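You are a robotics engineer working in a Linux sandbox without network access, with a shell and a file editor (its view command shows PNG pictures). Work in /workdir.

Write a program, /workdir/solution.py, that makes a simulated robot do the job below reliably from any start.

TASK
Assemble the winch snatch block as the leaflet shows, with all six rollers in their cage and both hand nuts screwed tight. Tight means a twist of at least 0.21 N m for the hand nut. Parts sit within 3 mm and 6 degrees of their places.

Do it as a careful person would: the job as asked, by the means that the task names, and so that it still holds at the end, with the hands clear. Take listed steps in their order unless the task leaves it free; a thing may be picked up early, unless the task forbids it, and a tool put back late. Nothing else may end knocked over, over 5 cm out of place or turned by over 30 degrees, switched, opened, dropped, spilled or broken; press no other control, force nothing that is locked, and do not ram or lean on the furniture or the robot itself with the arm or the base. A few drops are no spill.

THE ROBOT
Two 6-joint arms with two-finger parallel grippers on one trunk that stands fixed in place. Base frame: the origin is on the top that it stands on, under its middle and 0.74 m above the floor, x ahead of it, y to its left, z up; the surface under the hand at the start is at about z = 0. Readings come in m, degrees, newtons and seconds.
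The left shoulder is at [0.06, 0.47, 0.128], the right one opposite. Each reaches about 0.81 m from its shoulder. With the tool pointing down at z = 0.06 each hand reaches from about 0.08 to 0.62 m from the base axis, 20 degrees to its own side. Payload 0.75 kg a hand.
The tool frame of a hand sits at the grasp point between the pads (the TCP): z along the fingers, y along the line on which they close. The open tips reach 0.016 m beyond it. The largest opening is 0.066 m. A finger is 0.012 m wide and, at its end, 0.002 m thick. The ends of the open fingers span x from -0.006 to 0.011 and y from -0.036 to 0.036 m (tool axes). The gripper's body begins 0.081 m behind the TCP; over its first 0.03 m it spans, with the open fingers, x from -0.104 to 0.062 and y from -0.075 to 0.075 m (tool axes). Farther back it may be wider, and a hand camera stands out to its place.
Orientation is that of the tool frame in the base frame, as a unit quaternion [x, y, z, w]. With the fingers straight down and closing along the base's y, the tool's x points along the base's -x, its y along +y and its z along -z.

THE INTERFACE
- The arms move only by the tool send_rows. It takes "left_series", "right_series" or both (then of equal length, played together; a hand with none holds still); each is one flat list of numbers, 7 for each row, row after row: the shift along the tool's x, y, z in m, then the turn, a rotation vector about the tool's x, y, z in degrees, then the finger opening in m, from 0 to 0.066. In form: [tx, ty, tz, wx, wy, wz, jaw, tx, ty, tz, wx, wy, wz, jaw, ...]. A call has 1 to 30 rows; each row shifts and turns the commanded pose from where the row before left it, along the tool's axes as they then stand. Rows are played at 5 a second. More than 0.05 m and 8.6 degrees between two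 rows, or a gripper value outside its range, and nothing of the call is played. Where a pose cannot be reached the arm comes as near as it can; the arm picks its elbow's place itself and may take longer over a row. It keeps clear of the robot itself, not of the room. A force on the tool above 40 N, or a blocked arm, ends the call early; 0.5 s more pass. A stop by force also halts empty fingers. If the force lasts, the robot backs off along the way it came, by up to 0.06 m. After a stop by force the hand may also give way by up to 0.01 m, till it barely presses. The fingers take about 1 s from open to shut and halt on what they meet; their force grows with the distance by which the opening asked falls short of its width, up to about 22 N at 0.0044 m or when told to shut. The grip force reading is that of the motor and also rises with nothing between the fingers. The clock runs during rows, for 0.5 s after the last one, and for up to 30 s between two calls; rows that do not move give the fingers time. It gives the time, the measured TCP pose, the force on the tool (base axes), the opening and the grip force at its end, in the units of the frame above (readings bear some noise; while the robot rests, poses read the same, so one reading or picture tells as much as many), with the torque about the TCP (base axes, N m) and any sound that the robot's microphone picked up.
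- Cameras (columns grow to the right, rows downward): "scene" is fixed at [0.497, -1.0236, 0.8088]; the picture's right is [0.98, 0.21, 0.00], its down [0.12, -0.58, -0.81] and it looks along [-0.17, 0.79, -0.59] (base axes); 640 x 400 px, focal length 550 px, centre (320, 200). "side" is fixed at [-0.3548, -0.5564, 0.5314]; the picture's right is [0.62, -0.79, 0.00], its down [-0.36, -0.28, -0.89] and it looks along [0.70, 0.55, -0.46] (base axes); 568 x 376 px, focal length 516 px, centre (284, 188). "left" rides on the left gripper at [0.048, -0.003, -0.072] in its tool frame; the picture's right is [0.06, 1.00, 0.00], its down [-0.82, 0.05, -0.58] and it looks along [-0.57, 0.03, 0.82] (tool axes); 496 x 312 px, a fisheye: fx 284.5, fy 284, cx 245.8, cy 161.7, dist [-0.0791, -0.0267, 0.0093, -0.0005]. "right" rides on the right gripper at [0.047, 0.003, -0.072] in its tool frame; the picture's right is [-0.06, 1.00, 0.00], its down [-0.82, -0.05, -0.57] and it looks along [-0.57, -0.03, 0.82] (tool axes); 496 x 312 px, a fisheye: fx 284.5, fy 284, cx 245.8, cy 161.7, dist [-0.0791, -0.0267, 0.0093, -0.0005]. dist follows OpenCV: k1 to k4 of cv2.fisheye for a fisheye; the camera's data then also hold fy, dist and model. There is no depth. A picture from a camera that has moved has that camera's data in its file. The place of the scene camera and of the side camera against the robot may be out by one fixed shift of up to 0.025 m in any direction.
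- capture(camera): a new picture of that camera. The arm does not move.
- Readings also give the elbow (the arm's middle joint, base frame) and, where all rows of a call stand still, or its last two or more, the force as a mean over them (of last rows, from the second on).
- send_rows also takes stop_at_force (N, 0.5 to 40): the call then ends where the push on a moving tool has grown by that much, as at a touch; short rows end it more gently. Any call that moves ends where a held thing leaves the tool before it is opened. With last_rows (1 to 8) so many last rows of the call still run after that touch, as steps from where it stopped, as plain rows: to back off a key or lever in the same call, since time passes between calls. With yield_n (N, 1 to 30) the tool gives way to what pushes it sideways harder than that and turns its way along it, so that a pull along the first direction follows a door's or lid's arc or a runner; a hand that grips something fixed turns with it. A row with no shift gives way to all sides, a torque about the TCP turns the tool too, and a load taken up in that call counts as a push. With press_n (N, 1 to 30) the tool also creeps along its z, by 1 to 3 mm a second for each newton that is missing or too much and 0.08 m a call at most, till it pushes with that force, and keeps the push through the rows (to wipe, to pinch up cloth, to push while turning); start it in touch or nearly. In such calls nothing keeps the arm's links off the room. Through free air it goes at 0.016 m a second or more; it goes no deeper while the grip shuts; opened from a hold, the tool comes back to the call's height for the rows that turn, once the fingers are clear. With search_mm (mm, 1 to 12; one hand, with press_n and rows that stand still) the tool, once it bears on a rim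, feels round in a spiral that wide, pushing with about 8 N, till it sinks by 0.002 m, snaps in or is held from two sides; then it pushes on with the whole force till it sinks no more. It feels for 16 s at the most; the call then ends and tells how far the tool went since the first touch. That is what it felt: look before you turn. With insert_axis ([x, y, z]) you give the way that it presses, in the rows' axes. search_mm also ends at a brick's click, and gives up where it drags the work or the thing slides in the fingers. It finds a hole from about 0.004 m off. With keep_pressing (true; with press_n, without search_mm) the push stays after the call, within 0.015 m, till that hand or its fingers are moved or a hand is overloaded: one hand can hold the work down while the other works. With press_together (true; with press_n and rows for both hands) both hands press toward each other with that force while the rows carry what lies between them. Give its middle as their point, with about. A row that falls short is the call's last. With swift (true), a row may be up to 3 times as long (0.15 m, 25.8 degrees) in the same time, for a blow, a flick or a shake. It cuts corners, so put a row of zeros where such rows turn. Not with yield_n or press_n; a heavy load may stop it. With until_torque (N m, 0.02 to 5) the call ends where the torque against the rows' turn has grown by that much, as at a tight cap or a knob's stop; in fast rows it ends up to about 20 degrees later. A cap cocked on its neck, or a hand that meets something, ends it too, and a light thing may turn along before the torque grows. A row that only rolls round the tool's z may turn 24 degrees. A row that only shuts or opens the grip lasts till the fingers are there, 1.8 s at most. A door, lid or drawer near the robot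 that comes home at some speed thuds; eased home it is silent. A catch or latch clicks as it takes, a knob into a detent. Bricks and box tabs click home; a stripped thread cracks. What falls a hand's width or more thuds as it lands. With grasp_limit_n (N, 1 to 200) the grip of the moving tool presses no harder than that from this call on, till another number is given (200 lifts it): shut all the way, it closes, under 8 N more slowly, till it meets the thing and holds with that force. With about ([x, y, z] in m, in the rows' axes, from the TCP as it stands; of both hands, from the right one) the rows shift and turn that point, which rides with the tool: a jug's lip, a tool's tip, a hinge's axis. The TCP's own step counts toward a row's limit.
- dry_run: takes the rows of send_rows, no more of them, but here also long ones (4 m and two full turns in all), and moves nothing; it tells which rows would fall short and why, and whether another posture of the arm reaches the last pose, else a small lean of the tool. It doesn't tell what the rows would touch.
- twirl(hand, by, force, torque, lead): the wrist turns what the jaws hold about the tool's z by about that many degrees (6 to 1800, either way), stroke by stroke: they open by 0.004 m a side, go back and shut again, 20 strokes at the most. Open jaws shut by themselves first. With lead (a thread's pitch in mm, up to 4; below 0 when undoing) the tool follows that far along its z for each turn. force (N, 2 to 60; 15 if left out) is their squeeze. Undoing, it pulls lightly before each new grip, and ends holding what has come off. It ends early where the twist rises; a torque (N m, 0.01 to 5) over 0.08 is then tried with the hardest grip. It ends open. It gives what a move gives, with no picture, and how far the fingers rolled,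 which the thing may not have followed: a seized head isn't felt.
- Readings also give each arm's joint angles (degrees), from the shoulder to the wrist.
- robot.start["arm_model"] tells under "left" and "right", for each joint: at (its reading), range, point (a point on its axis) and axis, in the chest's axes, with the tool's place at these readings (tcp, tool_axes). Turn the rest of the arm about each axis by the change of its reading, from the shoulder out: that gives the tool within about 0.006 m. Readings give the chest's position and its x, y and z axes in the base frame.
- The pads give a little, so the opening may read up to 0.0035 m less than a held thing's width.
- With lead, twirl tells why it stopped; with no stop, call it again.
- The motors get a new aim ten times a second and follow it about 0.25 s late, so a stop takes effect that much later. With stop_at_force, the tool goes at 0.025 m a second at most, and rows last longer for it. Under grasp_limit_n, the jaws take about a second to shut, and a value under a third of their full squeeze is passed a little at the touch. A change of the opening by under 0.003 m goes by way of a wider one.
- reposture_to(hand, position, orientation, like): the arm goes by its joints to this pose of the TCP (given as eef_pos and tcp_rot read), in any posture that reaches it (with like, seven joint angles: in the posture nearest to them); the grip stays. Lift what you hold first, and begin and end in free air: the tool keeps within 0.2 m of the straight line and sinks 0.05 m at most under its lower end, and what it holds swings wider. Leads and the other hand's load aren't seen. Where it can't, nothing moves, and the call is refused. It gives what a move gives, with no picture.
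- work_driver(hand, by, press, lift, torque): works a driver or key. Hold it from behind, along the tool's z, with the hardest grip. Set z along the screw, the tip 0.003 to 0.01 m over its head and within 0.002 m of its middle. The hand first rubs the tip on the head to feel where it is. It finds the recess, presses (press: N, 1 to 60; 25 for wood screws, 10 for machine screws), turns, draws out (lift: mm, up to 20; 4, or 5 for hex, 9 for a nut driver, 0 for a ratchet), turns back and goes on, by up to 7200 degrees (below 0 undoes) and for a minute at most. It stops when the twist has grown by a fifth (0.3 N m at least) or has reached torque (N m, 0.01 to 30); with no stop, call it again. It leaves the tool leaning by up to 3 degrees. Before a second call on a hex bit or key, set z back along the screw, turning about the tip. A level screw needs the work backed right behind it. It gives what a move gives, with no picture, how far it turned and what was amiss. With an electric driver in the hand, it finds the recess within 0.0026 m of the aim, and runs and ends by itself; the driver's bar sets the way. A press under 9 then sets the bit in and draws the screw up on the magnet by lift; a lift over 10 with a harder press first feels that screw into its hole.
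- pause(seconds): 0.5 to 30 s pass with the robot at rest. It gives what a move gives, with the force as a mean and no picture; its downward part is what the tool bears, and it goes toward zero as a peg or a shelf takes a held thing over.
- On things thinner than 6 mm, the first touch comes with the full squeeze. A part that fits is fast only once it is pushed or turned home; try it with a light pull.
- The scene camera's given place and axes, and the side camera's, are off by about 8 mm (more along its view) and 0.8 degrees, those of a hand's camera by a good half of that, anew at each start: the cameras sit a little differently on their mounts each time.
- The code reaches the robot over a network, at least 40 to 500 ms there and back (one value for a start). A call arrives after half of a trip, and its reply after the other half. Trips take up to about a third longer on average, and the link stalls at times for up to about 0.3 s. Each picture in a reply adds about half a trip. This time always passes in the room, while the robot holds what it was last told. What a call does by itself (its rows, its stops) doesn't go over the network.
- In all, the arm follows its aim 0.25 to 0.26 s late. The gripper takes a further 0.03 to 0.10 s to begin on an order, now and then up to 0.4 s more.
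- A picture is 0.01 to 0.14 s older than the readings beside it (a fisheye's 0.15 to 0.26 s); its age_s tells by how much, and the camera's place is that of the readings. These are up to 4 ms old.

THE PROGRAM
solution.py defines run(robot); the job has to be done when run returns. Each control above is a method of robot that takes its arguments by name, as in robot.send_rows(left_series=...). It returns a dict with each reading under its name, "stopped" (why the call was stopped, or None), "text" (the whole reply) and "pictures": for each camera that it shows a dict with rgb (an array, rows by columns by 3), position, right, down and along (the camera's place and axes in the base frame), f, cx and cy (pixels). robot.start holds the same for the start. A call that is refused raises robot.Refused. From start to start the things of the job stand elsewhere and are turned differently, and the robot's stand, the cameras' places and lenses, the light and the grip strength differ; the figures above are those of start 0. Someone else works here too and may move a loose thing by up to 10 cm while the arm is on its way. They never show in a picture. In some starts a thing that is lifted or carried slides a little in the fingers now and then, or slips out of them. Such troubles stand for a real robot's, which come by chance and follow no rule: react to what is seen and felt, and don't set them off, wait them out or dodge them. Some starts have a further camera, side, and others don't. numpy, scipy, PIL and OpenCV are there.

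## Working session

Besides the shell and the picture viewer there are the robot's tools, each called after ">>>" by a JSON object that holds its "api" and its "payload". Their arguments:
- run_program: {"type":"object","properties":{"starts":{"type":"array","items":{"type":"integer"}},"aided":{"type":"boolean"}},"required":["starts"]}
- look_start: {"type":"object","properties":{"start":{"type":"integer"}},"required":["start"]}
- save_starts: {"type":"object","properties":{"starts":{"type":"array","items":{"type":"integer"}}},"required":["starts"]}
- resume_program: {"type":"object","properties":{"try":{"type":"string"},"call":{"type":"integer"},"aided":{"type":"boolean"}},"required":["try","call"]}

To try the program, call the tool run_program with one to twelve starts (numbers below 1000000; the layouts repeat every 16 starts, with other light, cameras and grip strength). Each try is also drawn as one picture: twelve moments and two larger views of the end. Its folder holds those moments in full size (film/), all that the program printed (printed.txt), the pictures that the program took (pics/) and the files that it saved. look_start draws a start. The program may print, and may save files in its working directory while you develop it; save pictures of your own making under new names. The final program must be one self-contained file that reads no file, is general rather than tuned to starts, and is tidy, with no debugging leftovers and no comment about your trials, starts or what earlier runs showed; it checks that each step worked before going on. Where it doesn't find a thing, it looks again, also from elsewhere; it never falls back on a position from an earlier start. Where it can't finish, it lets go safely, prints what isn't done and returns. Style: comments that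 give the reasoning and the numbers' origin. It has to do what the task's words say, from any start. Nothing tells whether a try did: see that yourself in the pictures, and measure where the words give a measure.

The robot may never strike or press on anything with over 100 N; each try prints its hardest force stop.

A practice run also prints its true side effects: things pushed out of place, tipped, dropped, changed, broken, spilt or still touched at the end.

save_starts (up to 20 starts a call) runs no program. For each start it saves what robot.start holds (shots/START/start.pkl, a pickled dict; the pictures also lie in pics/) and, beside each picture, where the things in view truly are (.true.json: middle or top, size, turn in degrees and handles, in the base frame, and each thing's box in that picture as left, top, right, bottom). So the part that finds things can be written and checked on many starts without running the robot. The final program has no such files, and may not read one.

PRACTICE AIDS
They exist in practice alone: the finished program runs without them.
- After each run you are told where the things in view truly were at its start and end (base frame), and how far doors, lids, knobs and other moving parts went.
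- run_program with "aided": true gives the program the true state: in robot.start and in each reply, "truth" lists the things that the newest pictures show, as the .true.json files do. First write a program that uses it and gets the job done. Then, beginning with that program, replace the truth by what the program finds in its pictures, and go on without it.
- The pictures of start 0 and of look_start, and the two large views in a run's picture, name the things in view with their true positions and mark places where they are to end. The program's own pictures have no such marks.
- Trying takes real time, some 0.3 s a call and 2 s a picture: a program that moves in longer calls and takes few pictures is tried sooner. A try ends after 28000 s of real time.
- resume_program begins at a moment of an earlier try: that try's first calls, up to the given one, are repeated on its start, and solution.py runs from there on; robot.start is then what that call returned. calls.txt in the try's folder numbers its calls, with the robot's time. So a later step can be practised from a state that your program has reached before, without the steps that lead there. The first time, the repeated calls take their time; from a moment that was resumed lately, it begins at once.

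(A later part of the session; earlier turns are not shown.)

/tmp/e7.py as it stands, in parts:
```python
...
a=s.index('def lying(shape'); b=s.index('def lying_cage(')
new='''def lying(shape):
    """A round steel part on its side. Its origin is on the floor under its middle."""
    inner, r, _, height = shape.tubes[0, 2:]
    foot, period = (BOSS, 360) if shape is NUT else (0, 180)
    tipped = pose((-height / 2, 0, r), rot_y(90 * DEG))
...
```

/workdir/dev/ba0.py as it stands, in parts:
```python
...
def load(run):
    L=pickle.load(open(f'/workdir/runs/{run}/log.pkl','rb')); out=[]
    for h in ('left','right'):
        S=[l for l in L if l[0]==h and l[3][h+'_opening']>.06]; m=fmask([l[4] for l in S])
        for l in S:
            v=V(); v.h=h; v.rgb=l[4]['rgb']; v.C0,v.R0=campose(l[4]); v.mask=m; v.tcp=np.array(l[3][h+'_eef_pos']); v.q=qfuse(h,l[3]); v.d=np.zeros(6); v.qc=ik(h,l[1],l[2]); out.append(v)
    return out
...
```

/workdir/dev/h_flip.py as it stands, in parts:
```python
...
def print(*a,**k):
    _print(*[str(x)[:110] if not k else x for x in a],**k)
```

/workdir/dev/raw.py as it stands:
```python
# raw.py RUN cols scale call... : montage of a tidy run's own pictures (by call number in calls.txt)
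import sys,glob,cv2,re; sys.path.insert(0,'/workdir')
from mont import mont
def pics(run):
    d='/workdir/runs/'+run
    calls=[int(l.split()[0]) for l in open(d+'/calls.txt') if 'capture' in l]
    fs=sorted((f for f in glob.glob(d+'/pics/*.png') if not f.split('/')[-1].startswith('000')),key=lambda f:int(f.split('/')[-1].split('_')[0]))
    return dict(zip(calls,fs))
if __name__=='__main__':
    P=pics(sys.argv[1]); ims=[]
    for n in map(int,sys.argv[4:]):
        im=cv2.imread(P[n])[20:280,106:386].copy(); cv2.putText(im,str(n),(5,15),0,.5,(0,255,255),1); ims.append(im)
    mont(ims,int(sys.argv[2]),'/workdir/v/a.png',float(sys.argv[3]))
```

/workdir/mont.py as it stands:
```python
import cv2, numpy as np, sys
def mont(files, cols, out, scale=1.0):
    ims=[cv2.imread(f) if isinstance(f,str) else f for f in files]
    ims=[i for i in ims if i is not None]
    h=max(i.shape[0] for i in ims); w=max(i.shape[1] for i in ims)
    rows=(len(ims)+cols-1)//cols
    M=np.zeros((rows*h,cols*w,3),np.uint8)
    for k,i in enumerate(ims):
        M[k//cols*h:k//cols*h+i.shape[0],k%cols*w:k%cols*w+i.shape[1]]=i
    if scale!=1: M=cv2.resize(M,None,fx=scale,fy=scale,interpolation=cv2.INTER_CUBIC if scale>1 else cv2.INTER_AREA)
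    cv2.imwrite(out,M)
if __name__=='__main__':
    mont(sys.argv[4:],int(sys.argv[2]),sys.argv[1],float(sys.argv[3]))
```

>>> {"api": "run_program", "payload": {"starts": [109,111,112,113,114,115,116,117,118,119,120,121]}}

```text
start 109: the program ran to its end; ended at 1810 s after 1508 calls; force stops 0; side effects: none; picture: runs/034_start109/film.png
truly, at the start (base frame, m): lower cheek middle [0.357, 0.1, 0.031], turned 2.0 degrees; thrust washer middle [0.333, -0.133, 0.014], turned -90.0 degrees; thrust washer middle [0.333, -0.211, 0.014], turned -90.0 degrees; inner race middle [0.18, -0.318, 0.011], turned 56.0 degrees; rope sheave middle [0.182, 0.173, 0.011], turned 6.0 degrees; roller cage middle [0.299, 0.434, 0.014], turned -51.0 degrees; steel roller middle [0.338, -0.054, 0.01], turned -80.0 degrees; steel roller middle [0.223, -0.148, 0.01], turned -55.0 degrees; steel roller middle [0.194, 0.062, 0.01], turned -57.0 degrees; steel roller middle [0.423, 0.009, 0.01], turned -140.0 degrees; steel roller middle [0.191, -0.116, 0.01], turned -45.0 degrees; steel roller middle [0.257, -0.073, 0.01], turned -142.0 degrees; spacer bush middle [0.528, -0.186, 0.015], turned 16.0 degrees; anchor eye middle [0.469, -0.206, 0.012], turned -90.0 degrees; upper cheek middle [0.413, 0.277, 0.024], turned 10.0 degrees; hand nut middle [0.304, -0.348, 0.009], turned -65.0 degrees
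truly, at the end (base frame, m): lower cheek middle [0.358, 0.101, 0.031], turned 3.0 degrees; thrust washer middle [0.32, 0.099, 0.036], turned -42.0 degrees; thrust washer middle [0.32, 0.099, 0.01], turned 3.0 degrees; inner race middle [0.32, 0.099, 0.023], turned 107.0 degrees; rope sheave middle [0.32, 0.098, 0.023], turned 21.0 degrees; roller cage middle [0.32, 0.099, 0.022], turned -117.0 degrees; spacer bush middle [0.414, 0.104, 0.023], turned 29.0 degrees; anchor eye middle [0.449, 0.106, 0.015], turned 3.0 degrees; upper cheek middle [0.35, 0.1, 0.05], turned 3.0 degrees; hand nut middle [0.414, 0.104, 0.052], turned -78.0 degrees; hand nut middle [0.319, 0.099, 0.052], turned 93.0 degrees; orange t-shirt middle [0.331, 0.574, 0.036], its own corners (two of the hem, then the upper outer ends) [[0.253, 0.62, 0.006], [0.422, 0.627, 0.007], [0.383, 0.587, 0.006], [0.305, 0.568, 0.005]], the middle of its top edge [0.42, 0.539, 0.017], 18% lying open; sheave tray middle [0.375, 0.352, 0.006], turned -90.0 degrees; t-shirt basket middle [0.33, 0.662, 0.03], turned 180.0 degrees; green t-shirt middle [0.32, 0.729, 0.041], its own corners (two of the hem, then the upper outer ends) [[0.422, 0.729, 0.006], [0.29, 0.746, 0.006], [0.295, 0.673, 0.005], [0.356, 0.748, 0.024]], the middle of its top edge [0.395, 0.722, 0.023], 16% lying open; roller tray middle [0.375, -0.205, 0.006], turned -90.0 degrees
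Trying again, as the right arm stopped: stopped in row 5 (right hand): the held thing left the tool; the commanded pose is now the measured one.
Trying again, as the roller is not where it was.
Trying again, as the upper cheek has slipped.
The snatch block is assembled, and both hand nuts are tight.

start 111: the program ran to its end; ended at 2066 s after 1674 calls; force stops 0; side effects: none; picture: runs/034_start111/film.png
truly, at the start (base frame, m): lower cheek middle [0.32, 0.109, 0.031], turned -89.0 degrees; thrust washer middle [0.333, -0.133, 0.014], turned -90.0 degrees; thrust washer middle [0.333, -0.211, 0.014], turned -90.0 degrees; inner race middle [0.325, -0.376, 0.011], turned 37.0 degrees; rope sheave middle [0.297, 0.339, 0.015], turned -14.0 degrees; roller cage middle [0.194, 0.182, 0.01], turned -178.0 degrees; steel roller middle [0.592, -0.199, 0.01], turned -138.0 degrees; steel roller middle [0.204, -0.184, 0.01], turned -9.0 degrees; steel roller middle [0.5, -0.365, 0.01], turned -163.0 degrees; steel roller middle [0.309, -0.261, 0.014], turned 89.0 degrees; steel roller middle [0.223, 0.01, 0.01], turned -165.0 degrees; steel roller middle [0.142, -0.246, 0.01], turned 0.0 degrees; spacer bush middle [0.278, -0.055, 0.015], turned -83.0 degrees; anchor eye middle [0.434, -0.159, 0.012], turned -116.0 degrees; upper cheek middle [0.486, 0.374, 0.024], turned 0.0 degrees; hand nut middle [0.266, -0.387, 0.009], turned -100.0 degrees
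truly, at the end (base frame, m): lower cheek middle [0.32, 0.109, 0.031], turned -89.0 degrees; thrust washer middle [0.319, 0.147, 0.036], turned -29.0 degrees; thrust washer middle [0.319, 0.147, 0.01], turned -142.0 degrees; inner race middle [0.319, 0.147, 0.023], turned 139.0 degrees; rope sheave middle [0.319, 0.147, 0.023], turned -43.0 degrees; roller cage middle [0.32, 0.147, 0.022], turned -149.0 degrees; steel roller middle [0.339, 0.137, 0.023], turned 13.0 degrees; steel roller middle [0.299, 0.157, 0.023], turned -82.0 degrees; steel roller middle [0.3, 0.136, 0.023], turned 179.0 degrees; steel roller middle [0.32, 0.125, 0.024], turned 134.0 degrees; steel roller middle [0.319, 0.169, 0.023], turned -168.0 degrees; steel roller middle [0.338, 0.158, 0.023], turned -29.0 degrees; spacer bush middle [0.321, 0.052, 0.023], turned -95.0 degrees; anchor eye middle [0.32, 0.016, 0.015], turned -91.0 degrees; upper cheek middle [0.319, 0.117, 0.05], turned -89.0 degrees; hand nut middle [0.319, 0.148, 0.052], turned -43.0 degrees
Trying again, as the left arm stopped: stopped in row 5 (left hand): the held thing left the tool; the commanded pose is now the measured one.
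Trying again, as the left arm stopped: stopped in row 1 (left hand): the held thing left the tool; the commanded pose is now the measured one.
Trying again, as the roller is not where it was.
Trying again, as the upper cheek has slipped.
Trying again, as the upper cheek has slipped.
The snatch block is assembled, and both hand nuts are tight.

start 112: the program ran to its end; ended at 1626 s after 1314 calls; force stops 0; side effects: none; picture: runs/034_start112/film.png
truly, at the start (base frame, m): lower cheek middle [0.198, 0.082, 0.031], turned -149.0 degrees; thrust washer middle [0.333, -0.133, 0.014], turned -90.0 degrees; thrust washer middle [0.333, -0.211, 0.014], turned -90.0 degrees; inner race middle [0.492, -0.219, 0.015], turned 173.0 degrees; rope sheave middle [0.303, 0.397, 0.015], turned -90.0 degrees; roller cage middle [0.421, 0.13, 0.01], turned 149.0 degrees; steel roller middle [0.456, -0.124, 0.014], turned -21.0 degrees; steel roller middle [0.321, -0.062, 0.01], turned -143.0 degrees; steel roller middle [0.322, -0.307, 0.014], turned 67.0 degrees; steel roller middle [0.196, -0.268, 0.01], turned -83.0 degrees; steel roller middle [0.222, -0.065, 0.01], turned -144.0 degrees; steel roller middle [0.299, -0.36, 0.01], turned -139.0 degrees; spacer bush middle [0.134, -0.269, 0.015], turned -171.0 degrees; anchor eye middle [0.12, -0.16, 0.008], turned -143.0 degrees; upper cheek middle [0.437, 0.354, 0.024], turned -90.0 degrees; hand nut middle [0.57, -0.202, 0.009], turned 167.0 degrees
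truly, at the end (base frame, m): lower cheek middle [0.198, 0.082, 0.031], turned -149.0 degrees; thrust washer middle [0.231, 0.102, 0.036], turned -135.0 degrees; thrust washer middle [0.232, 0.101, 0.01], turned -29.0 degrees; inner race middle [0.231, 0.101, 0.023], turned -114.0 degrees; rope sheave middle [0.231, 0.101, 0.023], turned -135.0 degrees; roller cage middle [0.231, 0.101, 0.022], turned 91.0 degrees; steel roller middle [0.231, 0.124, 0.023], turned 11.0 degrees; steel roller middle [0.25, 0.112, 0.023], turned 143.0 degrees; steel roller middle [0.25, 0.091, 0.023], turned 94.0 degrees; steel roller middle [0.231, 0.078, 0.023], turned -60.0 degrees; steel roller middle [0.211, 0.111, 0.024], turned -89.0 degrees; steel roller middle [0.212, 0.09, 0.024], turned -93.0 degrees; spacer bush middle [0.15, 0.053, 0.023], turned -155.0 degrees; anchor eye middle [0.12, 0.035, 0.015], turned -149.0 degrees; upper cheek middle [0.206, 0.086, 0.05], turned -149.0 degrees; hand nut middle [0.15, 0.053, 0.052], turned 41.0 degrees
The snatch block is assembled, and both hand nuts are tight.

start 113: the program ran to its end; ended at 1564 s after 1375 calls; force stops 0; side effects: none; picture: runs/034_start113/film.png
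truly, at the start (base frame, m): lower cheek middle [0.242, 0.11, 0.031], turned 14.0 degrees; thrust washer middle [0.333, -0.133, 0.014], turned -90.0 degrees; thrust washer middle [0.333, -0.211, 0.014], turned -90.0 degrees; inner race middle [0.625, -0.188, 0.011], turned 90.0 degrees; rope sheave middle [0.3, 0.401, 0.015], turned -91.0 degrees; roller cage middle [0.445, 0.144, 0.01], turned -150.0 degrees; steel roller middle [0.493, -0.127, 0.014], turned -105.0 degrees; steel roller middle [0.404, -0.247, 0.014], turned 69.0 degrees; steel roller middle [0.179, -0.279, 0.01], turned 33.0 degrees; steel roller middle [0.456, -0.004, 0.01], turned -126.0 degrees; steel roller middle [0.303, -0.057, 0.01], turned -43.0 degrees; steel roller middle [0.187, -0.369, 0.01], turned 76.0 degrees; spacer bush middle [0.628, -0.258, 0.015], turned 166.0 degrees; anchor eye middle [0.469, -0.206, 0.012], turned -90.0 degrees; upper cheek middle [0.434, 0.357, 0.024], turned -91.0 degrees; hand nut middle [0.442, 0.048, 0.009], turned 16.0 degrees
truly, at the end (base frame, m): lower cheek middle [0.242, 0.11, 0.031], turned 14.0 degrees; thrust washer middle [0.204, 0.1, 0.01], turned -135.0 degrees; thrust washer middle [0.204, 0.1, 0.036], turned -105.0 degrees; inner race middle [0.204, 0.1, 0.023], turned 180.0 degrees; rope sheave middle [0.204, 0.1, 0.023], turned -134.0 degrees; roller cage middle [0.204, 0.1, 0.022], turned -165.0 degrees; steel roller middle [0.22, 0.083, 0.023], turned -51.0 degrees; steel roller middle [0.189, 0.115, 0.023], turned 162.0 degrees; steel roller middle [0.198, 0.078, 0.023], turned 49.0 degrees; steel roller middle [0.21, 0.121, 0.023], turned -172.0 degrees; steel roller middle [0.225, 0.105, 0.024], turned 110.0 degrees;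 anchor eye middle [0.331, 0.132, 0.015], turned 15.0 degrees; upper cheek middle [0.233, 0.107, 0.05], turned 13.0 degrees; hand nut middle [0.296, 0.123, 0.052], turned -23.0 degrees; hand nut middle [0.204, 0.1, 0.052], turned 59.0 degrees; orange t-shirt middle [0.331, 0.574, 0.036], its own corners (two of the hem, then the upper outer ends) [[0.253, 0.62, 0.006], [0.422, 0.627, 0.007], [0.383, 0.587, 0.006], [0.305, 0.568, 0.005]], the middle of its top edge [0.419, 0.539, 0.017], 18% lying open
The snatch block is assembled, and both hand nuts are tight.

start 114: the program ran to its end; ended at 1911 s after 1594 calls; force stops 0; side effects: none; picture: runs/034_start114/film.png
truly, at the start (base frame, m): lower cheek middle [0.301, 0.083, 0.031], turned -100.0 degrees; thrust washer middle [0.333, -0.133, 0.014], turned -90.0 degrees; thrust washer middle [0.333, -0.211, 0.014], turned -90.0 degrees; inner race middle [0.43, -0.034, 0.011], turned 90.0 degrees; rope sheave middle [0.291, 0.385, 0.015], turned -89.0 degrees; roller cage middle [0.451, 0.102, 0.01], turned 83.0 degrees; steel roller middle [0.574, -0.237, 0.01], turned -124.0 degrees; steel roller middle [0.485, -0.301, 0.014], turned -4.0 degrees; steel roller middle [0.197, -0.131, 0.01], turned 97.0 degrees; steel roller middle [0.181, 0.055, 0.01], turned 176.0 degrees; steel roller middle [0.228, -0.157, 0.01], turned -6.0 degrees; steel roller middle [0.326, -0.379, 0.01], turned 169.0 degrees; spacer bush middle [0.418, 0.177, 0.015], turned 161.0 degrees; anchor eye middle [0.469, -0.206, 0.012], turned -90.0 degrees; upper cheek middle [0.504, 0.371, 0.024], turned -1.0 degrees; hand nut middle [0.176, -0.276, 0.009], turned -124.0 degrees
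truly, at the end (base frame, m): lower cheek middle [0.3, 0.083, 0.031], turned -100.0 degrees; thrust washer middle [0.307, 0.122, 0.01], turned -84.0 degrees; thrust washer middle [0.307, 0.123, 0.036], turned -90.0 degrees; inner race middle [0.307, 0.122, 0.023], turned 96.0 degrees; rope sheave middle [0.307, 0.121, 0.023], turned -81.0 degrees; roller cage middle [0.307, 0.122, 0.022], turned -39.0 degrees; steel roller middle [0.324, 0.108, 0.023], turned -47.0 degrees; steel roller middle [0.303, 0.101, 0.024], turned -27.0 degrees; steel roller middle [0.289, 0.135, 0.023], turned 116.0 degrees; steel roller middle [0.31, 0.144, 0.023], turned 150.0 degrees; steel roller middle [0.286, 0.114, 0.023], turned -167.0 degrees; steel roller middle [0.328, 0.13, 0.023], turned -48.0 degrees; spacer bush middle [0.291, 0.028, 0.023], turned 143.0 degrees; anchor eye middle [0.284, -0.007, 0.015], turned -101.0 degrees; upper cheek middle [0.301, 0.092, 0.05], turned -100.0 degrees; hand nut middle [0.291, 0.028, 0.052], turned -136.0 degrees
Trying again, as the right arm stopped: stopped in row 14 (right hand): the held thing left the tool; the commanded pose is now the measured one.
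Trying again, as the cage is not where it was.
Trying again, as the cage lies the other way up.
Trying again, as the cage lies the other way up.
The snatch block is assembled, and both hand nuts are tight.

start 115: the program ran to its end; ended at 1794 s after 1498 calls; force stops 0; side effects: none; picture: runs/034_start115/film.png
truly, at the start (base frame, m): lower cheek middle [0.335, 0.09, 0.031], turned -91.0 degrees; thrust washer middle [0.333, -0.133, 0.014], turned -90.0 degrees; thrust washer middle [0.333, -0.211, 0.014], turned -90.0 degrees; inner race middle [0.478, -0.018, 0.011], turned -174.0 degrees; rope sheave middle [0.297, 0.342, 0.015], turned -89.0 degrees; roller cage middle [0.213, 0.106, 0.01], turned -101.0 degrees; steel roller middle [0.445, 0.106, 0.01], turned 69.0 degrees; steel roller middle [0.462, -0.311, 0.014], turned -32.0 degrees; steel roller middle [0.224, -0.013, 0.01], turned 63.0 degrees; steel roller middle [0.33, -0.286, 0.014], turned 121.0 degrees; steel roller middle [0.324, -0.315, 0.014], turned -41.0 degrees; steel roller middle [0.192, -0.092, 0.01], turned -38.0 degrees; spacer bush middle [0.467, -0.1, 0.019], turned -101.0 degrees; anchor eye middle [0.457, -0.191, 0.012], turned -136.0 degrees; upper cheek middle [0.429, 0.366, 0.024], turned -89.0 degrees; hand nut middle [0.471, 0.061, 0.009], turned 110.0 degrees
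truly, at the end (base frame, m): lower cheek middle [0.335, 0.09, 0.031], turned -91.0 degrees; thrust washer middle [0.335, 0.129, 0.036], turned -45.0 degrees; thrust washer middle [0.336, 0.129, 0.01], turned -61.0 degrees; inner race middle [0.336, 0.129, 0.023], turned 151.0 degrees; rope sheave middle [0.337, 0.129, 0.023], turned -106.0 degrees; roller cage middle [0.337, 0.129, 0.022], turned -86.0 degrees; steel roller middle [0.357, 0.119, 0.023], turned 92.0 degrees; steel roller middle [0.318, 0.117, 0.024], turned -88.0 degrees; steel roller middle [0.336, 0.151, 0.023], turned 31.0 degrees; steel roller middle [0.339, 0.106, 0.024], turned 164.0 degrees; steel roller middle [0.316, 0.139, 0.023], turned 35.0 degrees; steel roller middle [0.355, 0.141, 0.023], turned 153.0 degrees; spacer bush middle [0.334, 0.034, 0.023], turned 56.0 degrees; anchor eye middle [0.333, -0.001, 0.015], turned -92.0 degrees; upper cheek middle [0.336, 0.099, 0.05], turned -91.0 degrees; hand nut middle [0.334, 0.034, 0.052], turned -39.0 degrees
Trying again, as the roller is not where it was.
Trying again, as something is in the left hand's way.
The snatch block is assembled, and both hand nuts are tight.

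start 116: the program ran to its end; ended at 1804 s after 1469 calls; force stops 0; side effects: none; picture: runs/034_start116/film.png
truly, at the start (base frame, m): lower cheek middle [0.32, 0.095, 0.031], turned -90.0 degrees; thrust washer middle [0.333, -0.133, 0.014], turned -90.0 degrees; thrust washer middle [0.333, -0.211, 0.014], turned -90.0 degrees; inner race middle [0.426, -0.371, 0.011], turned 40.0 degrees; rope sheave middle [0.296, 0.358, 0.015], turned 7.0 degrees; roller cage middle [0.179, 0.214, 0.01], turned -107.0 degrees; steel roller middle [0.487, -0.049, 0.01], turned -133.0 degrees; steel roller middle [0.489, -0.292, 0.014], turned 54.0 degrees; steel roller middle [0.35, -0.339, 0.01], turned 103.0 degrees; steel roller middle [0.174, -0.244, 0.01], turned 168.0 degrees; steel roller middle [0.227, 0.07, 0.01], turned -167.0 degrees; steel roller middle [0.133, -0.22, 0.01], turned 92.0 degrees; spacer bush middle [0.414, 0.106, 0.015], turned 75.0 degrees; anchor eye middle [0.324, -0.05, 0.008], turned -179.0 degrees; upper cheek middle [0.485, 0.395, 0.024], turned -20.0 degrees; hand nut middle [0.491, 0.023, 0.009], turned 81.0 degrees
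truly, at the end (base frame, m): lower cheek middle [0.32, 0.095, 0.031], turned -90.0 degrees; thrust washer middle [0.319, 0.133, 0.036], turned -59.0 degrees; thrust washer middle [0.319, 0.133, 0.01], turned 0.0 degrees; inner race middle [0.32, 0.133, 0.023], turned 175.0 degrees; rope sheave middle [0.321, 0.133, 0.023], turned -24.0 degrees; roller cage middle [0.32, 0.133, 0.022], turned -89.0 degrees; steel roller middle [0.32, 0.11, 0.024], turned 39.0 degrees; steel roller middle [0.301, 0.143, 0.023], turned -111.0 degrees; steel roller middle [0.301, 0.121, 0.023], turned -69.0 degrees; steel roller middle [0.319, 0.155, 0.023], turned 174.0 degrees; spacer bush middle [0.319, 0.038, 0.023], turned 59.0 degrees; anchor eye middle [0.318, 0.002, 0.015], turned -92.0 degrees; upper cheek middle [0.319, 0.103, 0.05], turned -90.0 degrees; hand nut middle [0.32, 0.039, 0.052], turned 98.0 degrees; hand nut middle [0.32, 0.134, 0.052], turned -136.0 degrees; orange t-shirt middle [0.331, 0.574, 0.036], its own corners (two of the hem, then the upper outer ends) [[0.253, 0.62, 0.006], [0.422, 0.627, 0.007], [0.383, 0.587, 0.006], [0.305, 0.568, 0.005]], the middle of its top edge [0.42, 0.539, 0.017], 18% lying open
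Trying again, as the roller is not where it was.
The snatch block is assembled, and both hand nuts are tight.

start 117: the program ran to its end; ended at 1725 s after 1531 calls; force stops 0; side effects: none; picture: runs/034_start117/film.png
truly, at the start (base frame, m): lower cheek middle [0.252, 0.107, 0.031], turned -165.0 degrees; thrust washer middle [0.333, -0.133, 0.014], turned -90.0 degrees; thrust washer middle [0.333, -0.211, 0.014], turned -90.0 degrees; inner race middle [0.403, -0.382, 0.011], turned -133.0 degrees; rope sheave middle [0.299, 0.394, 0.015], turned -91.0 degrees; roller cage middle [0.451, 0.032, 0.01], turned 173.0 degrees; steel roller middle [0.46, -0.044, 0.01], turned 143.0 degrees; steel roller middle [0.108, -0.356, 0.01], turned -140.0 degrees; steel roller middle [0.314, -0.359, 0.01], turned -49.0 degrees; steel roller middle [0.198, -0.036, 0.01], turned 145.0 degrees; steel roller middle [0.456, -0.288, 0.014], turned 134.0 degrees; steel roller middle [0.392, -0.119, 0.014], turned 136.0 degrees; spacer bush middle [0.585, -0.204, 0.015], turned -29.0 degrees; anchor eye middle [0.471, -0.164, 0.012], turned -98.0 degrees; upper cheek middle [0.432, 0.349, 0.024], turned -91.0 degrees; hand nut middle [0.217, -0.212, 0.009], turned -67.0 degrees
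truly, at the end (base frame, m): lower cheek middle [0.251, 0.107, 0.031], turned -165.0 degrees; thrust washer middle [0.289, 0.117, 0.036], turned -105.0 degrees; thrust washer middle [0.289, 0.117, 0.01], turned 15.0 degrees; rope sheave middle [0.29, 0.116, 0.023], turned -121.0 degrees; roller cage middle [0.29, 0.117, 0.022], turned -105.0 degrees; steel roller middle [0.268, 0.11, 0.024], turned 160.0 degrees; steel roller middle [0.306, 0.1, 0.023], turned 177.0 degrees; steel roller middle [0.295, 0.138, 0.023], turned -52.0 degrees; steel roller middle [0.285, 0.094, 0.023], turned 166.0 degrees; spacer bush middle [0.197, 0.093, 0.023], turned -171.0 degrees; anchor eye middle [0.162, 0.083, 0.015], turned -165.0 degrees; upper cheek middle [0.26, 0.109, 0.05], turned -165.0 degrees; hand nut middle [0.197, 0.093, 0.052], turned -24.0 degrees; hand nut middle [0.289, 0.117, 0.052], turned -119.0 degrees; orange t-shirt middle [0.331, 0.574, 0.036], its own corners (two of the hem, then the upper outer ends) [[0.253, 0.62, 0.006], [0.422, 0.627, 0.007], [0.383, 0.587, 0.006], [0.305, 0.568, 0.005]], the middle of its top edge [0.42, 0.539, 0.017], 18% lying open; sheave tray middle [0.37, 0.348, 0.006], turned -91.0 degrees
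Trying again, as the roller has slipped.
The snatch block is assembled, and both hand nuts are tight.

start 118: the program ran to its end; ended at 1453 s after 1142 calls; force stops 0; side effects: none; picture: runs/034_start118/film.png
truly, at the start (base frame, m): lower cheek middle [0.243, 0.03, 0.031], turned 7.0 degrees; thrust washer middle [0.333, -0.133, 0.014], turned -90.0 degrees; thrust washer middle [0.333, -0.211, 0.014], turned -90.0 degrees; inner race middle [0.316, -0.284, 0.015], turned 149.0 degrees; rope sheave middle [0.303, 0.397, 0.015], turned -90.0 degrees; roller cage middle [0.179, 0.202, 0.01], turned 78.0 degrees; steel roller middle [0.471, -0.02, 0.01], turned 91.0 degrees; steel roller middle [0.404, -0.217, 0.014], turned -159.0 degrees; steel roller middle [0.405, -0.156, 0.014], turned -94.0 degrees; steel roller middle [0.176, -0.104, 0.01], turned 25.0 degrees; steel roller middle [0.309, -0.376, 0.01], turned 30.0 degrees; steel roller middle [0.18, -0.248, 0.01], turned 55.0 degrees; spacer bush middle [0.466, 0.135, 0.015], turned 67.0 degrees; anchor eye middle [0.469, -0.206, 0.012], turned -90.0 degrees; upper cheek middle [0.437, 0.354, 0.024], turned -90.0 degrees; hand nut middle [0.417, 0.028, 0.009], turned -165.0 degrees
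truly, at the end (base frame, m): lower cheek middle [0.243, 0.031, 0.031], turned 7.0 degrees; thrust washer middle [0.204, 0.026, 0.01], turned -68.0 degrees; thrust washer middle [0.205, 0.026, 0.036], turned -68.0 degrees; inner race middle [0.204, 0.026, 0.023], turned -159.0 degrees; rope sheave middle [0.205, 0.026, 0.023], turned -145.0 degrees; roller cage middle [0.204, 0.026, 0.022], turned 67.0 degrees; steel roller middle [0.226, 0.028, 0.024], turned 51.0 degrees; steel roller middle [0.196, 0.005, 0.023], turned -121.0 degrees; steel roller middle [0.183, 0.024, 0.023], turned -129.0 degrees; steel roller middle [0.191, 0.043, 0.023], turned 63.0 degrees; steel roller middle [0.218, 0.009, 0.023], turned 143.0 degrees; steel roller middle [0.213, 0.046, 0.023], turned 58.0 degrees; spacer bush middle [0.299, 0.037, 0.023], turned 41.0 degrees; anchor eye middle [0.335, 0.041, 0.015], turned 7.0 degrees; upper cheek middle [0.234, 0.029, 0.05], turned 7.0 degrees; hand nut middle [0.204, 0.026, 0.052], turned 83.0 degrees
The snatch block is assembled, and both hand nuts are tight.

start 119: the program ran to its end; ended at 2119 s after 1481 calls; force stops 0; side effects: none; picture: runs/034_start119/film.png
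truly, at the start (base frame, m): lower cheek middle [0.192, 0.103, 0.031], turned 172.0 degrees; thrust washer middle [0.333, -0.133, 0.014], turned -90.0 degrees; thrust washer middle [0.333, -0.211, 0.014], turned -90.0 degrees; inner race middle [0.434, -0.002, 0.011], turned -168.0 degrees; rope sheave middle [0.305, 0.41, 0.015], turned -90.0 degrees; roller cage middle [0.203, 0.25, 0.01], turned 95.0 degrees; steel roller middle [0.297, -0.377, 0.01], turned -129.0 degrees; steel roller middle [0.48, 0.017, 0.01], turned -28.0 degrees; steel roller middle [0.201, -0.413, 0.01], turned -71.0 degrees; steel roller middle [0.24, -0.381, 0.01], turned -34.0 degrees; steel roller middle [0.26, -0.054, 0.01], turned 176.0 degrees; steel roller middle [0.495, -0.118, 0.014], turned 5.0 degrees; spacer bush middle [0.341, -0.071, 0.015], turned -171.0 degrees; anchor eye middle [0.451, -0.23, 0.012], turned 151.0 degrees; upper cheek middle [0.439, 0.367, 0.024], turned -90.0 degrees; hand nut middle [0.478, -0.357, 0.009], turned 104.0 degrees
truly, at the end (base frame, m): lower cheek middle [0.192, 0.103, 0.031], turned 171.0 degrees; thrust washer middle [0.231, 0.097, 0.01], turned -53.0 degrees; thrust washer middle [0.231, 0.097, 0.036], turned -23.0 degrees; inner race middle [0.231, 0.097, 0.023], turned 167.0 degrees; rope sheave middle [0.231, 0.096, 0.023], turned -125.0 degrees; roller cage middle [0.231, 0.097, 0.022], turned 52.0 degrees; steel roller middle [0.239, 0.076, 0.023], turned -59.0 degrees; steel roller middle [0.209, 0.1, 0.024], turned -5.0 degrees; steel roller middle [0.223, 0.117, 0.023], turned -23.0 degrees; steel roller middle [0.253, 0.093, 0.023], turned -118.0 degrees; steel roller middle [0.245, 0.115, 0.023], turned 126.0 degrees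; steel roller middle [0.218, 0.08, 0.023], turned 132.0 degrees; spacer bush middle [0.137, 0.111, 0.023], turned 171.0 degrees; anchor eye middle [0.101, 0.116, 0.015], turned 172.0 degrees; upper cheek middle [0.201, 0.102, 0.05], turned 172.0 degrees; hand nut middle [0.231, 0.097, 0.052], turned 130.0 degrees
Trying again, as the right arm stopped: stopped in row 9 (right hand): the held thing left the tool; the commanded pose is now the measured one.
Trying again, as the left arm stopped: stopped in row 1 (left hand): the held thing left the tool; the commanded pose is now the measured one.
The snatch block is assembled, and both hand nuts are tight.

start 120: the program ran to its end; ended at 1633 s after 1394 calls; force stops 0; side effects: none; picture: runs/034_start120/film.png
truly, at the start (base frame, m): lower cheek middle [0.274, 0.104, 0.031], turned -1.0 degrees; thrust washer middle [0.333, -0.133, 0.014], turned -90.0 degrees; thrust washer middle [0.333, -0.211, 0.014], turned -90.0 degrees; inner race middle [0.119, -0.257, 0.011], turned -67.0 degrees; rope sheave middle [0.303, 0.397, 0.015], turned -90.0 degrees; roller cage middle [0.326, 0.276, 0.014], turned 21.0 degrees; steel roller middle [0.197, -0.017, 0.01], turned 93.0 degrees; steel roller middle [0.197, -0.185, 0.01], turned 94.0 degrees; steel roller middle [0.432, -0.101, 0.014], turned -127.0 degrees; steel roller middle [0.072, -0.219, 0.01], turned -2.0 degrees; steel roller middle [0.489, -0.116, 0.014], turned 38.0 degrees; steel roller middle [0.148, -0.119, 0.01], turned 163.0 degrees; spacer bush middle [0.454, 0.034, 0.015], turned 104.0 degrees; anchor eye middle [0.446, -0.256, 0.012], turned 140.0 degrees; upper cheek middle [0.437, 0.354, 0.024], turned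 -90.0 degrees; hand nut middle [0.323, -0.048, 0.009], turned -124.0 degrees
truly, at the end (base frame, m): lower cheek middle [0.274, 0.103, 0.031], turned -1.0 degrees; thrust washer middle [0.235, 0.104, 0.01], turned -61.0 degrees; thrust washer middle [0.235, 0.103, 0.036], turned -31.0 degrees; inner race middle [0.235, 0.104, 0.023], turned -67.0 degrees; rope sheave middle [0.234, 0.104, 0.023], turned -136.0 degrees; roller cage middle [0.235, 0.104, 0.022], turned -1.0 degrees; steel roller middle [0.224, 0.124, 0.023], turned 111.0 degrees; steel roller middle [0.213, 0.103, 0.023], turned 74.0 degrees; steel roller middle [0.245, 0.085, 0.023], turned -111.0 degrees; steel roller middle [0.257, 0.103, 0.024], turned -37.0 degrees; steel roller middle [0.222, 0.084, 0.023], turned 63.0 degrees; steel roller middle [0.245, 0.123, 0.023], turned 136.0 degrees; spacer bush middle [0.33, 0.102, 0.023], turned 75.0 degrees; anchor eye middle [0.366, 0.102, 0.015], turned 0.0 degrees; upper cheek middle [0.265, 0.103, 0.05], turned -1.0 degrees; hand nut middle [0.235, 0.104, 0.052], turned -135.0 degrees
Trying again, as the roller is not where it was.
The snatch block is assembled, and both hand nuts are tight.

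start 121: the program ran to its end; ended at 1703 s after 1240 calls; force stops 0; side effects: none; picture: runs/034_start121/film.png
truly, at the start (base frame, m): lower cheek middle [0.286, 0.088, 0.031], turned 57.0 degrees; thrust washer middle [0.333, -0.133, 0.014], turned -90.0 degrees; thrust washer middle [0.333, -0.211, 0.014], turned -90.0 degrees; inner race middle [0.389, -0.058, 0.011], turned -87.0 degrees; rope sheave middle [0.303, 0.397, 0.015], turned -90.0 degrees; roller cage middle [0.181, 0.312, 0.01], turned 139.0 degrees; steel roller middle [0.226, -0.214, 0.01], turned 31.0 degrees; steel roller middle [0.483, 0.167, 0.01], turned 19.0 degrees; steel roller middle [0.203, -0.073, 0.01], turned -64.0 degrees; steel roller middle [0.426, 0.024, 0.01], turned 102.0 degrees; steel roller middle [0.385, -0.186, 0.014], turned -33.0 degrees; steel roller middle [0.35, -0.286, 0.014], turned -42.0 degrees; spacer bush middle [0.457, -0.033, 0.015], turned -10.0 degrees; anchor eye middle [0.46, -0.198, 0.012], turned 92.0 degrees; upper cheek middle [0.485, 0.406, 0.024], turned 173.0 degrees; hand nut middle [0.152, -0.065, 0.009], turned 25.0 degrees
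truly, at the end (base frame, m): lower cheek middle [0.285, 0.091, 0.031], turned 56.0 degrees; thrust washer middle [0.264, 0.058, 0.036], turned -79.0 degrees; thrust washer middle [0.264, 0.058, 0.01], turned -79.0 degrees; inner race middle [0.264, 0.058, 0.023], turned 161.0 degrees; rope sheave middle [0.263, 0.059, 0.023], turned -140.0 degrees; roller cage middle [0.263, 0.058, 0.022], turned 116.0 degrees; steel roller middle [0.273, 0.039, 0.023], turned 144.0 degrees; steel roller middle [0.241, 0.059, 0.023], turned 95.0 degrees; steel roller middle [0.276, 0.076, 0.024], turned -117.0 degrees; steel roller middle [0.285, 0.056, 0.023], turned 95.0 degrees; steel roller middle [0.25, 0.041, 0.023], turned -7.0 degrees; steel roller middle [0.253, 0.079, 0.023], turned 51.0 degrees; spacer bush middle [0.317, 0.138, 0.023], turned 26.0 degrees; anchor eye middle [0.336, 0.167, 0.015], turned 57.0 degrees; upper cheek middle [0.281, 0.082, 0.05], turned 56.0 degrees; hand nut middle [0.264, 0.058, 0.052], turned 10.0 degrees
Trying again, as the right arm stopped: stopped in row 1 (right hand): the held thing left the tool; the commanded pose is now the measured one.
The snatch block is assembled, and both hand nuts are tight.
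```

```bash
cd /workdir; python3 dev/ver.py 034 109:320,99 113:204,100 116:320,133 117:289,117 114:307,122 115:336,129; cp v/a.png v/b.png
cat > /tmp/c18.py <<'E'
import sys,json,cv2,numpy as np; sys.path[:0]=['/workdir','/workdir/dev']
from mont import mont
import raw
ims=[]
for s in (109,111,112,113,114,115,116,117,118,119,120,121):
    P=raw.pics(f'034_start{s}'); K=list(P)
    for k in (K[-3],K[-1]):
        im=cv2.imread(P[k])[10:210,146:346].copy(); cv2.putText(im,f'{s} c{k}',(3,14),0,.5,(0,255,255),1); ims.append(im)
mont(ims,8,'/workdir/v/a.png')
E
python3 /tmp/c18.py
```

```text
(no output)
```

View /workdir/v/b.png

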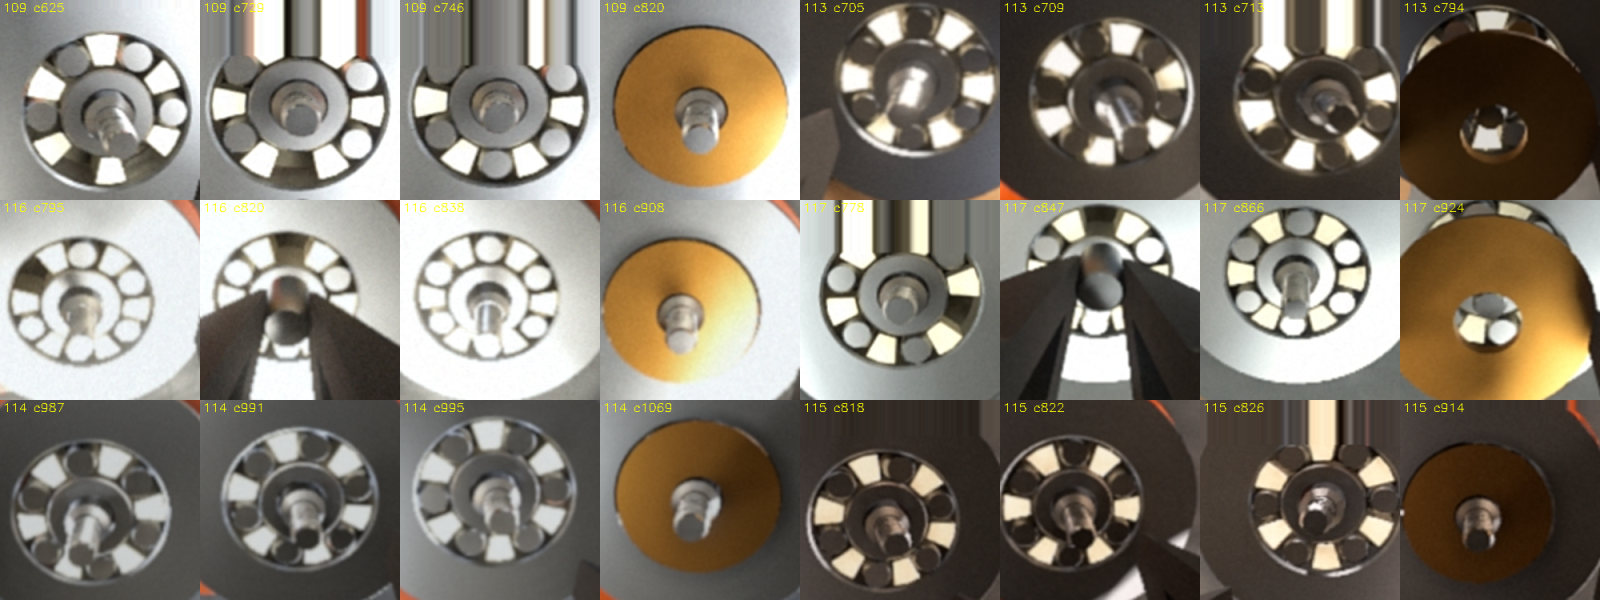

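View /workdir/v/a.png

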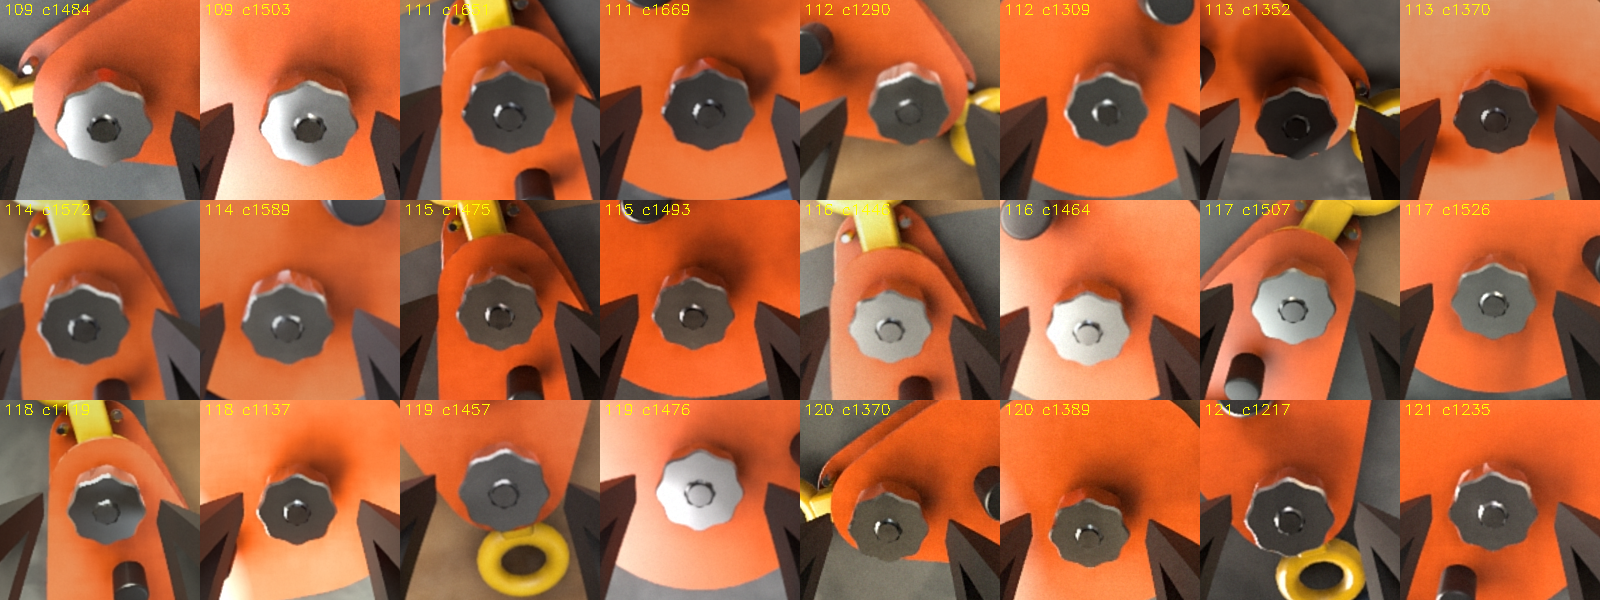

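```bash
cd /workdir && cat > /tmp/c19.py <<'E'
import sys,json,cv2,numpy as np; sys.path[:0]=['/workdir','/workdir/dev']
import raw
for s in (114,115,113):
    P=raw.pics(f'034_start{s}'); K=list(P); Z=np.array([json.load(open(P[k][:-3]+'json'))['position'] for k in K])*1000
    print(s,' '.join(f'{k}:{z[2]:.0f}' for k,z in list(zip(K,Z))[26:] if (k<700 if s==114 else k<1200 if s==115 else 800<k<1020)))
E
python3 /tmp/c19.py
```

```text
114 99:172 104:115 122:244 127:248 132:248 137:249 142:249 150:159 155:89 182:163 187:103 201:163 205:140 222:172 227:199 232:122 248:174 255:128 272:174 277:139 282:93 311:163 316:121 333:173 337:151 356:175 361:180 366:120 372:237 377:237 382:239 387:244 392:243 397:212 403:133 419:173 426:127 443:173 448:182 453:108 484:177 490:183 496:178 501:119 517:173 522:145 535:170 542:162 546:120 581:159 585:118 601:174 607:144 619:172 626:161 631:118 666:156 670:118 686:172 691:143
115 99:173 104:112 134:160 139:98 153:158 157:138 175:168 180:200 185:121 201:169 208:124 222:172 227:139 232:94 260:158 265:116 282:168 286:147 303:170 308:173 313:115 328:171 333:143 347:172 354:153 359:119 390:149 394:114 410:170 415:142 427:173 431:172 435:173 439:174 443:176 448:153 452:116 470:169 475:140 487:170 491:172 496:149 500:114 508:239 513:234 518:237 523:243 528:242 536:154 540:116 557:168 562:139 569:137 581:172 585:174 589:171 593:172 598:147 603:115 619:170 624:141 636:171 640:170 644:170 648:173 652:174 659:152 663:119 695:146 699:114 715:169 720:140 733:171 740:155 744:119 776:146 780:114 796:173 801:144 814:175 818:171 822:170 826:174 850:148 854:86 879:158 884:100 898:160 902:138 914:170 919:193 922:144 951:154 955:124 972:174 976:152 997:170 1004:205 1009:114 1024:158 1028:138 1043:174 1050:211 1055:130 1072:163 1076:146 1091:168 1098:149 1103:114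 1135:146 1140:112 1157:162 1173:171 1179:164 1190:163
113 810:172 817:152 821:114 852:168 856:133 873:179 877:158 896:170 903:203 908:116 938:204 943:121 960:171 965:146 981:177 987:210 992:130 1009:173 1013:154
```

```bash
cd /workdir && python3 dev/raw.py 034_start114 5 1 361 366 387 397 403 443 448 484 490 496; cp v/a.png v/b.png;  python3 dev/raw.py 034_start113 5 1 873 877 896 960; cp v/a.png v/c.png; cat > /tmp/c20.py <<'E'
import sys,json,cv2,numpy as np; sys.path[:0]=['/workdir','/workdir/dev']
import raw
P=raw.pics('034_start115'); K=[k for k in P if k>1130]; print([(k,*np.round(np.array(json.load(open(P[k][:-3]+'json'))['position'])*1000).astype(int).tolist()[1:]) for k in K])
b,c=cv2.imread('/workdir/v/b.png'),cv2.imread('/workdir/v/c.png'); cv2.imwrite('/workdir/v/b.png',np.vstack([b,cv2.copyMakeBorder(c,0,0,0,b.shape[1]-c.shape[1],0)]))
E
python3 /tmp/c20.py; sed -n 1140,1180p runs/034_start115/calls.txt | awk '{printf "%s:%s%s ",$1,$2,substr($4,1,1)}'
```

```text
[(1135, 54, 146), (1140, 55, 112), (1157, 152, 162), (1173, 150, 171), (1179, 75, 164), (1190, 73, 163), (1201, 74, 160), (1212, 73, 158), (1222, 74, 158), (1232, 73, 157), (1243, 72, 155), (1253, 73, 156), (1272, 74, 155), (1288, 76, 150), (1293, 100, 152), (1301, 100, 238), (1306, 172, 238), (1311, 156, 236), (1316, 76, 236), (1321, 40, 239), (1326, 87, 151), (1330, 86, 115), (1349, 28, 164), (1363, 26, 174), (1371, -23, 164), (1383, -24, 160), (1393, -23, 161), (1404, -22, 159), (1414, -24, 158), (1425, -24, 157), (1435, -24, 153), (1444, -23, 153), (1462, -24, 151), (1475, -19, 145), (1481, 75, 155), (1493, 76, 148)]
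1140:1334.4c 1141:1336.0s 1142:1337.1s 1143:1338.1s 1144:1339.1s 1145:1340.1s 1146:1341.2s 1147:1342.0s 1148:1343.2s 1149:1344.6s 1150:1344.8d 1151:1344.9d 1152:1345.0d 1153:1348.9s 1154:1350.6s 1155:1351.8s 1156:1352.8s 1157:1353.1c 1158:1354.5s 1159:1355.6s 1160:1356.6s 1161:1357.6s 1162:1358.6s 1163:1359.7s 1164:1360.7s 1165:1361.5s 1166:1362.3s 1167:1363.1s 1168:1365.2s 1169:1367.2s 1170:1367.3d 1171:1367.4d 1172:1369.5s 1173:1369.8c 1174:1370.3d 1175:1375.8s 1176:1377.4s 1177:1378.6s 1178:1379.6s 1179:1379.9c 1180:1381.3s 
```

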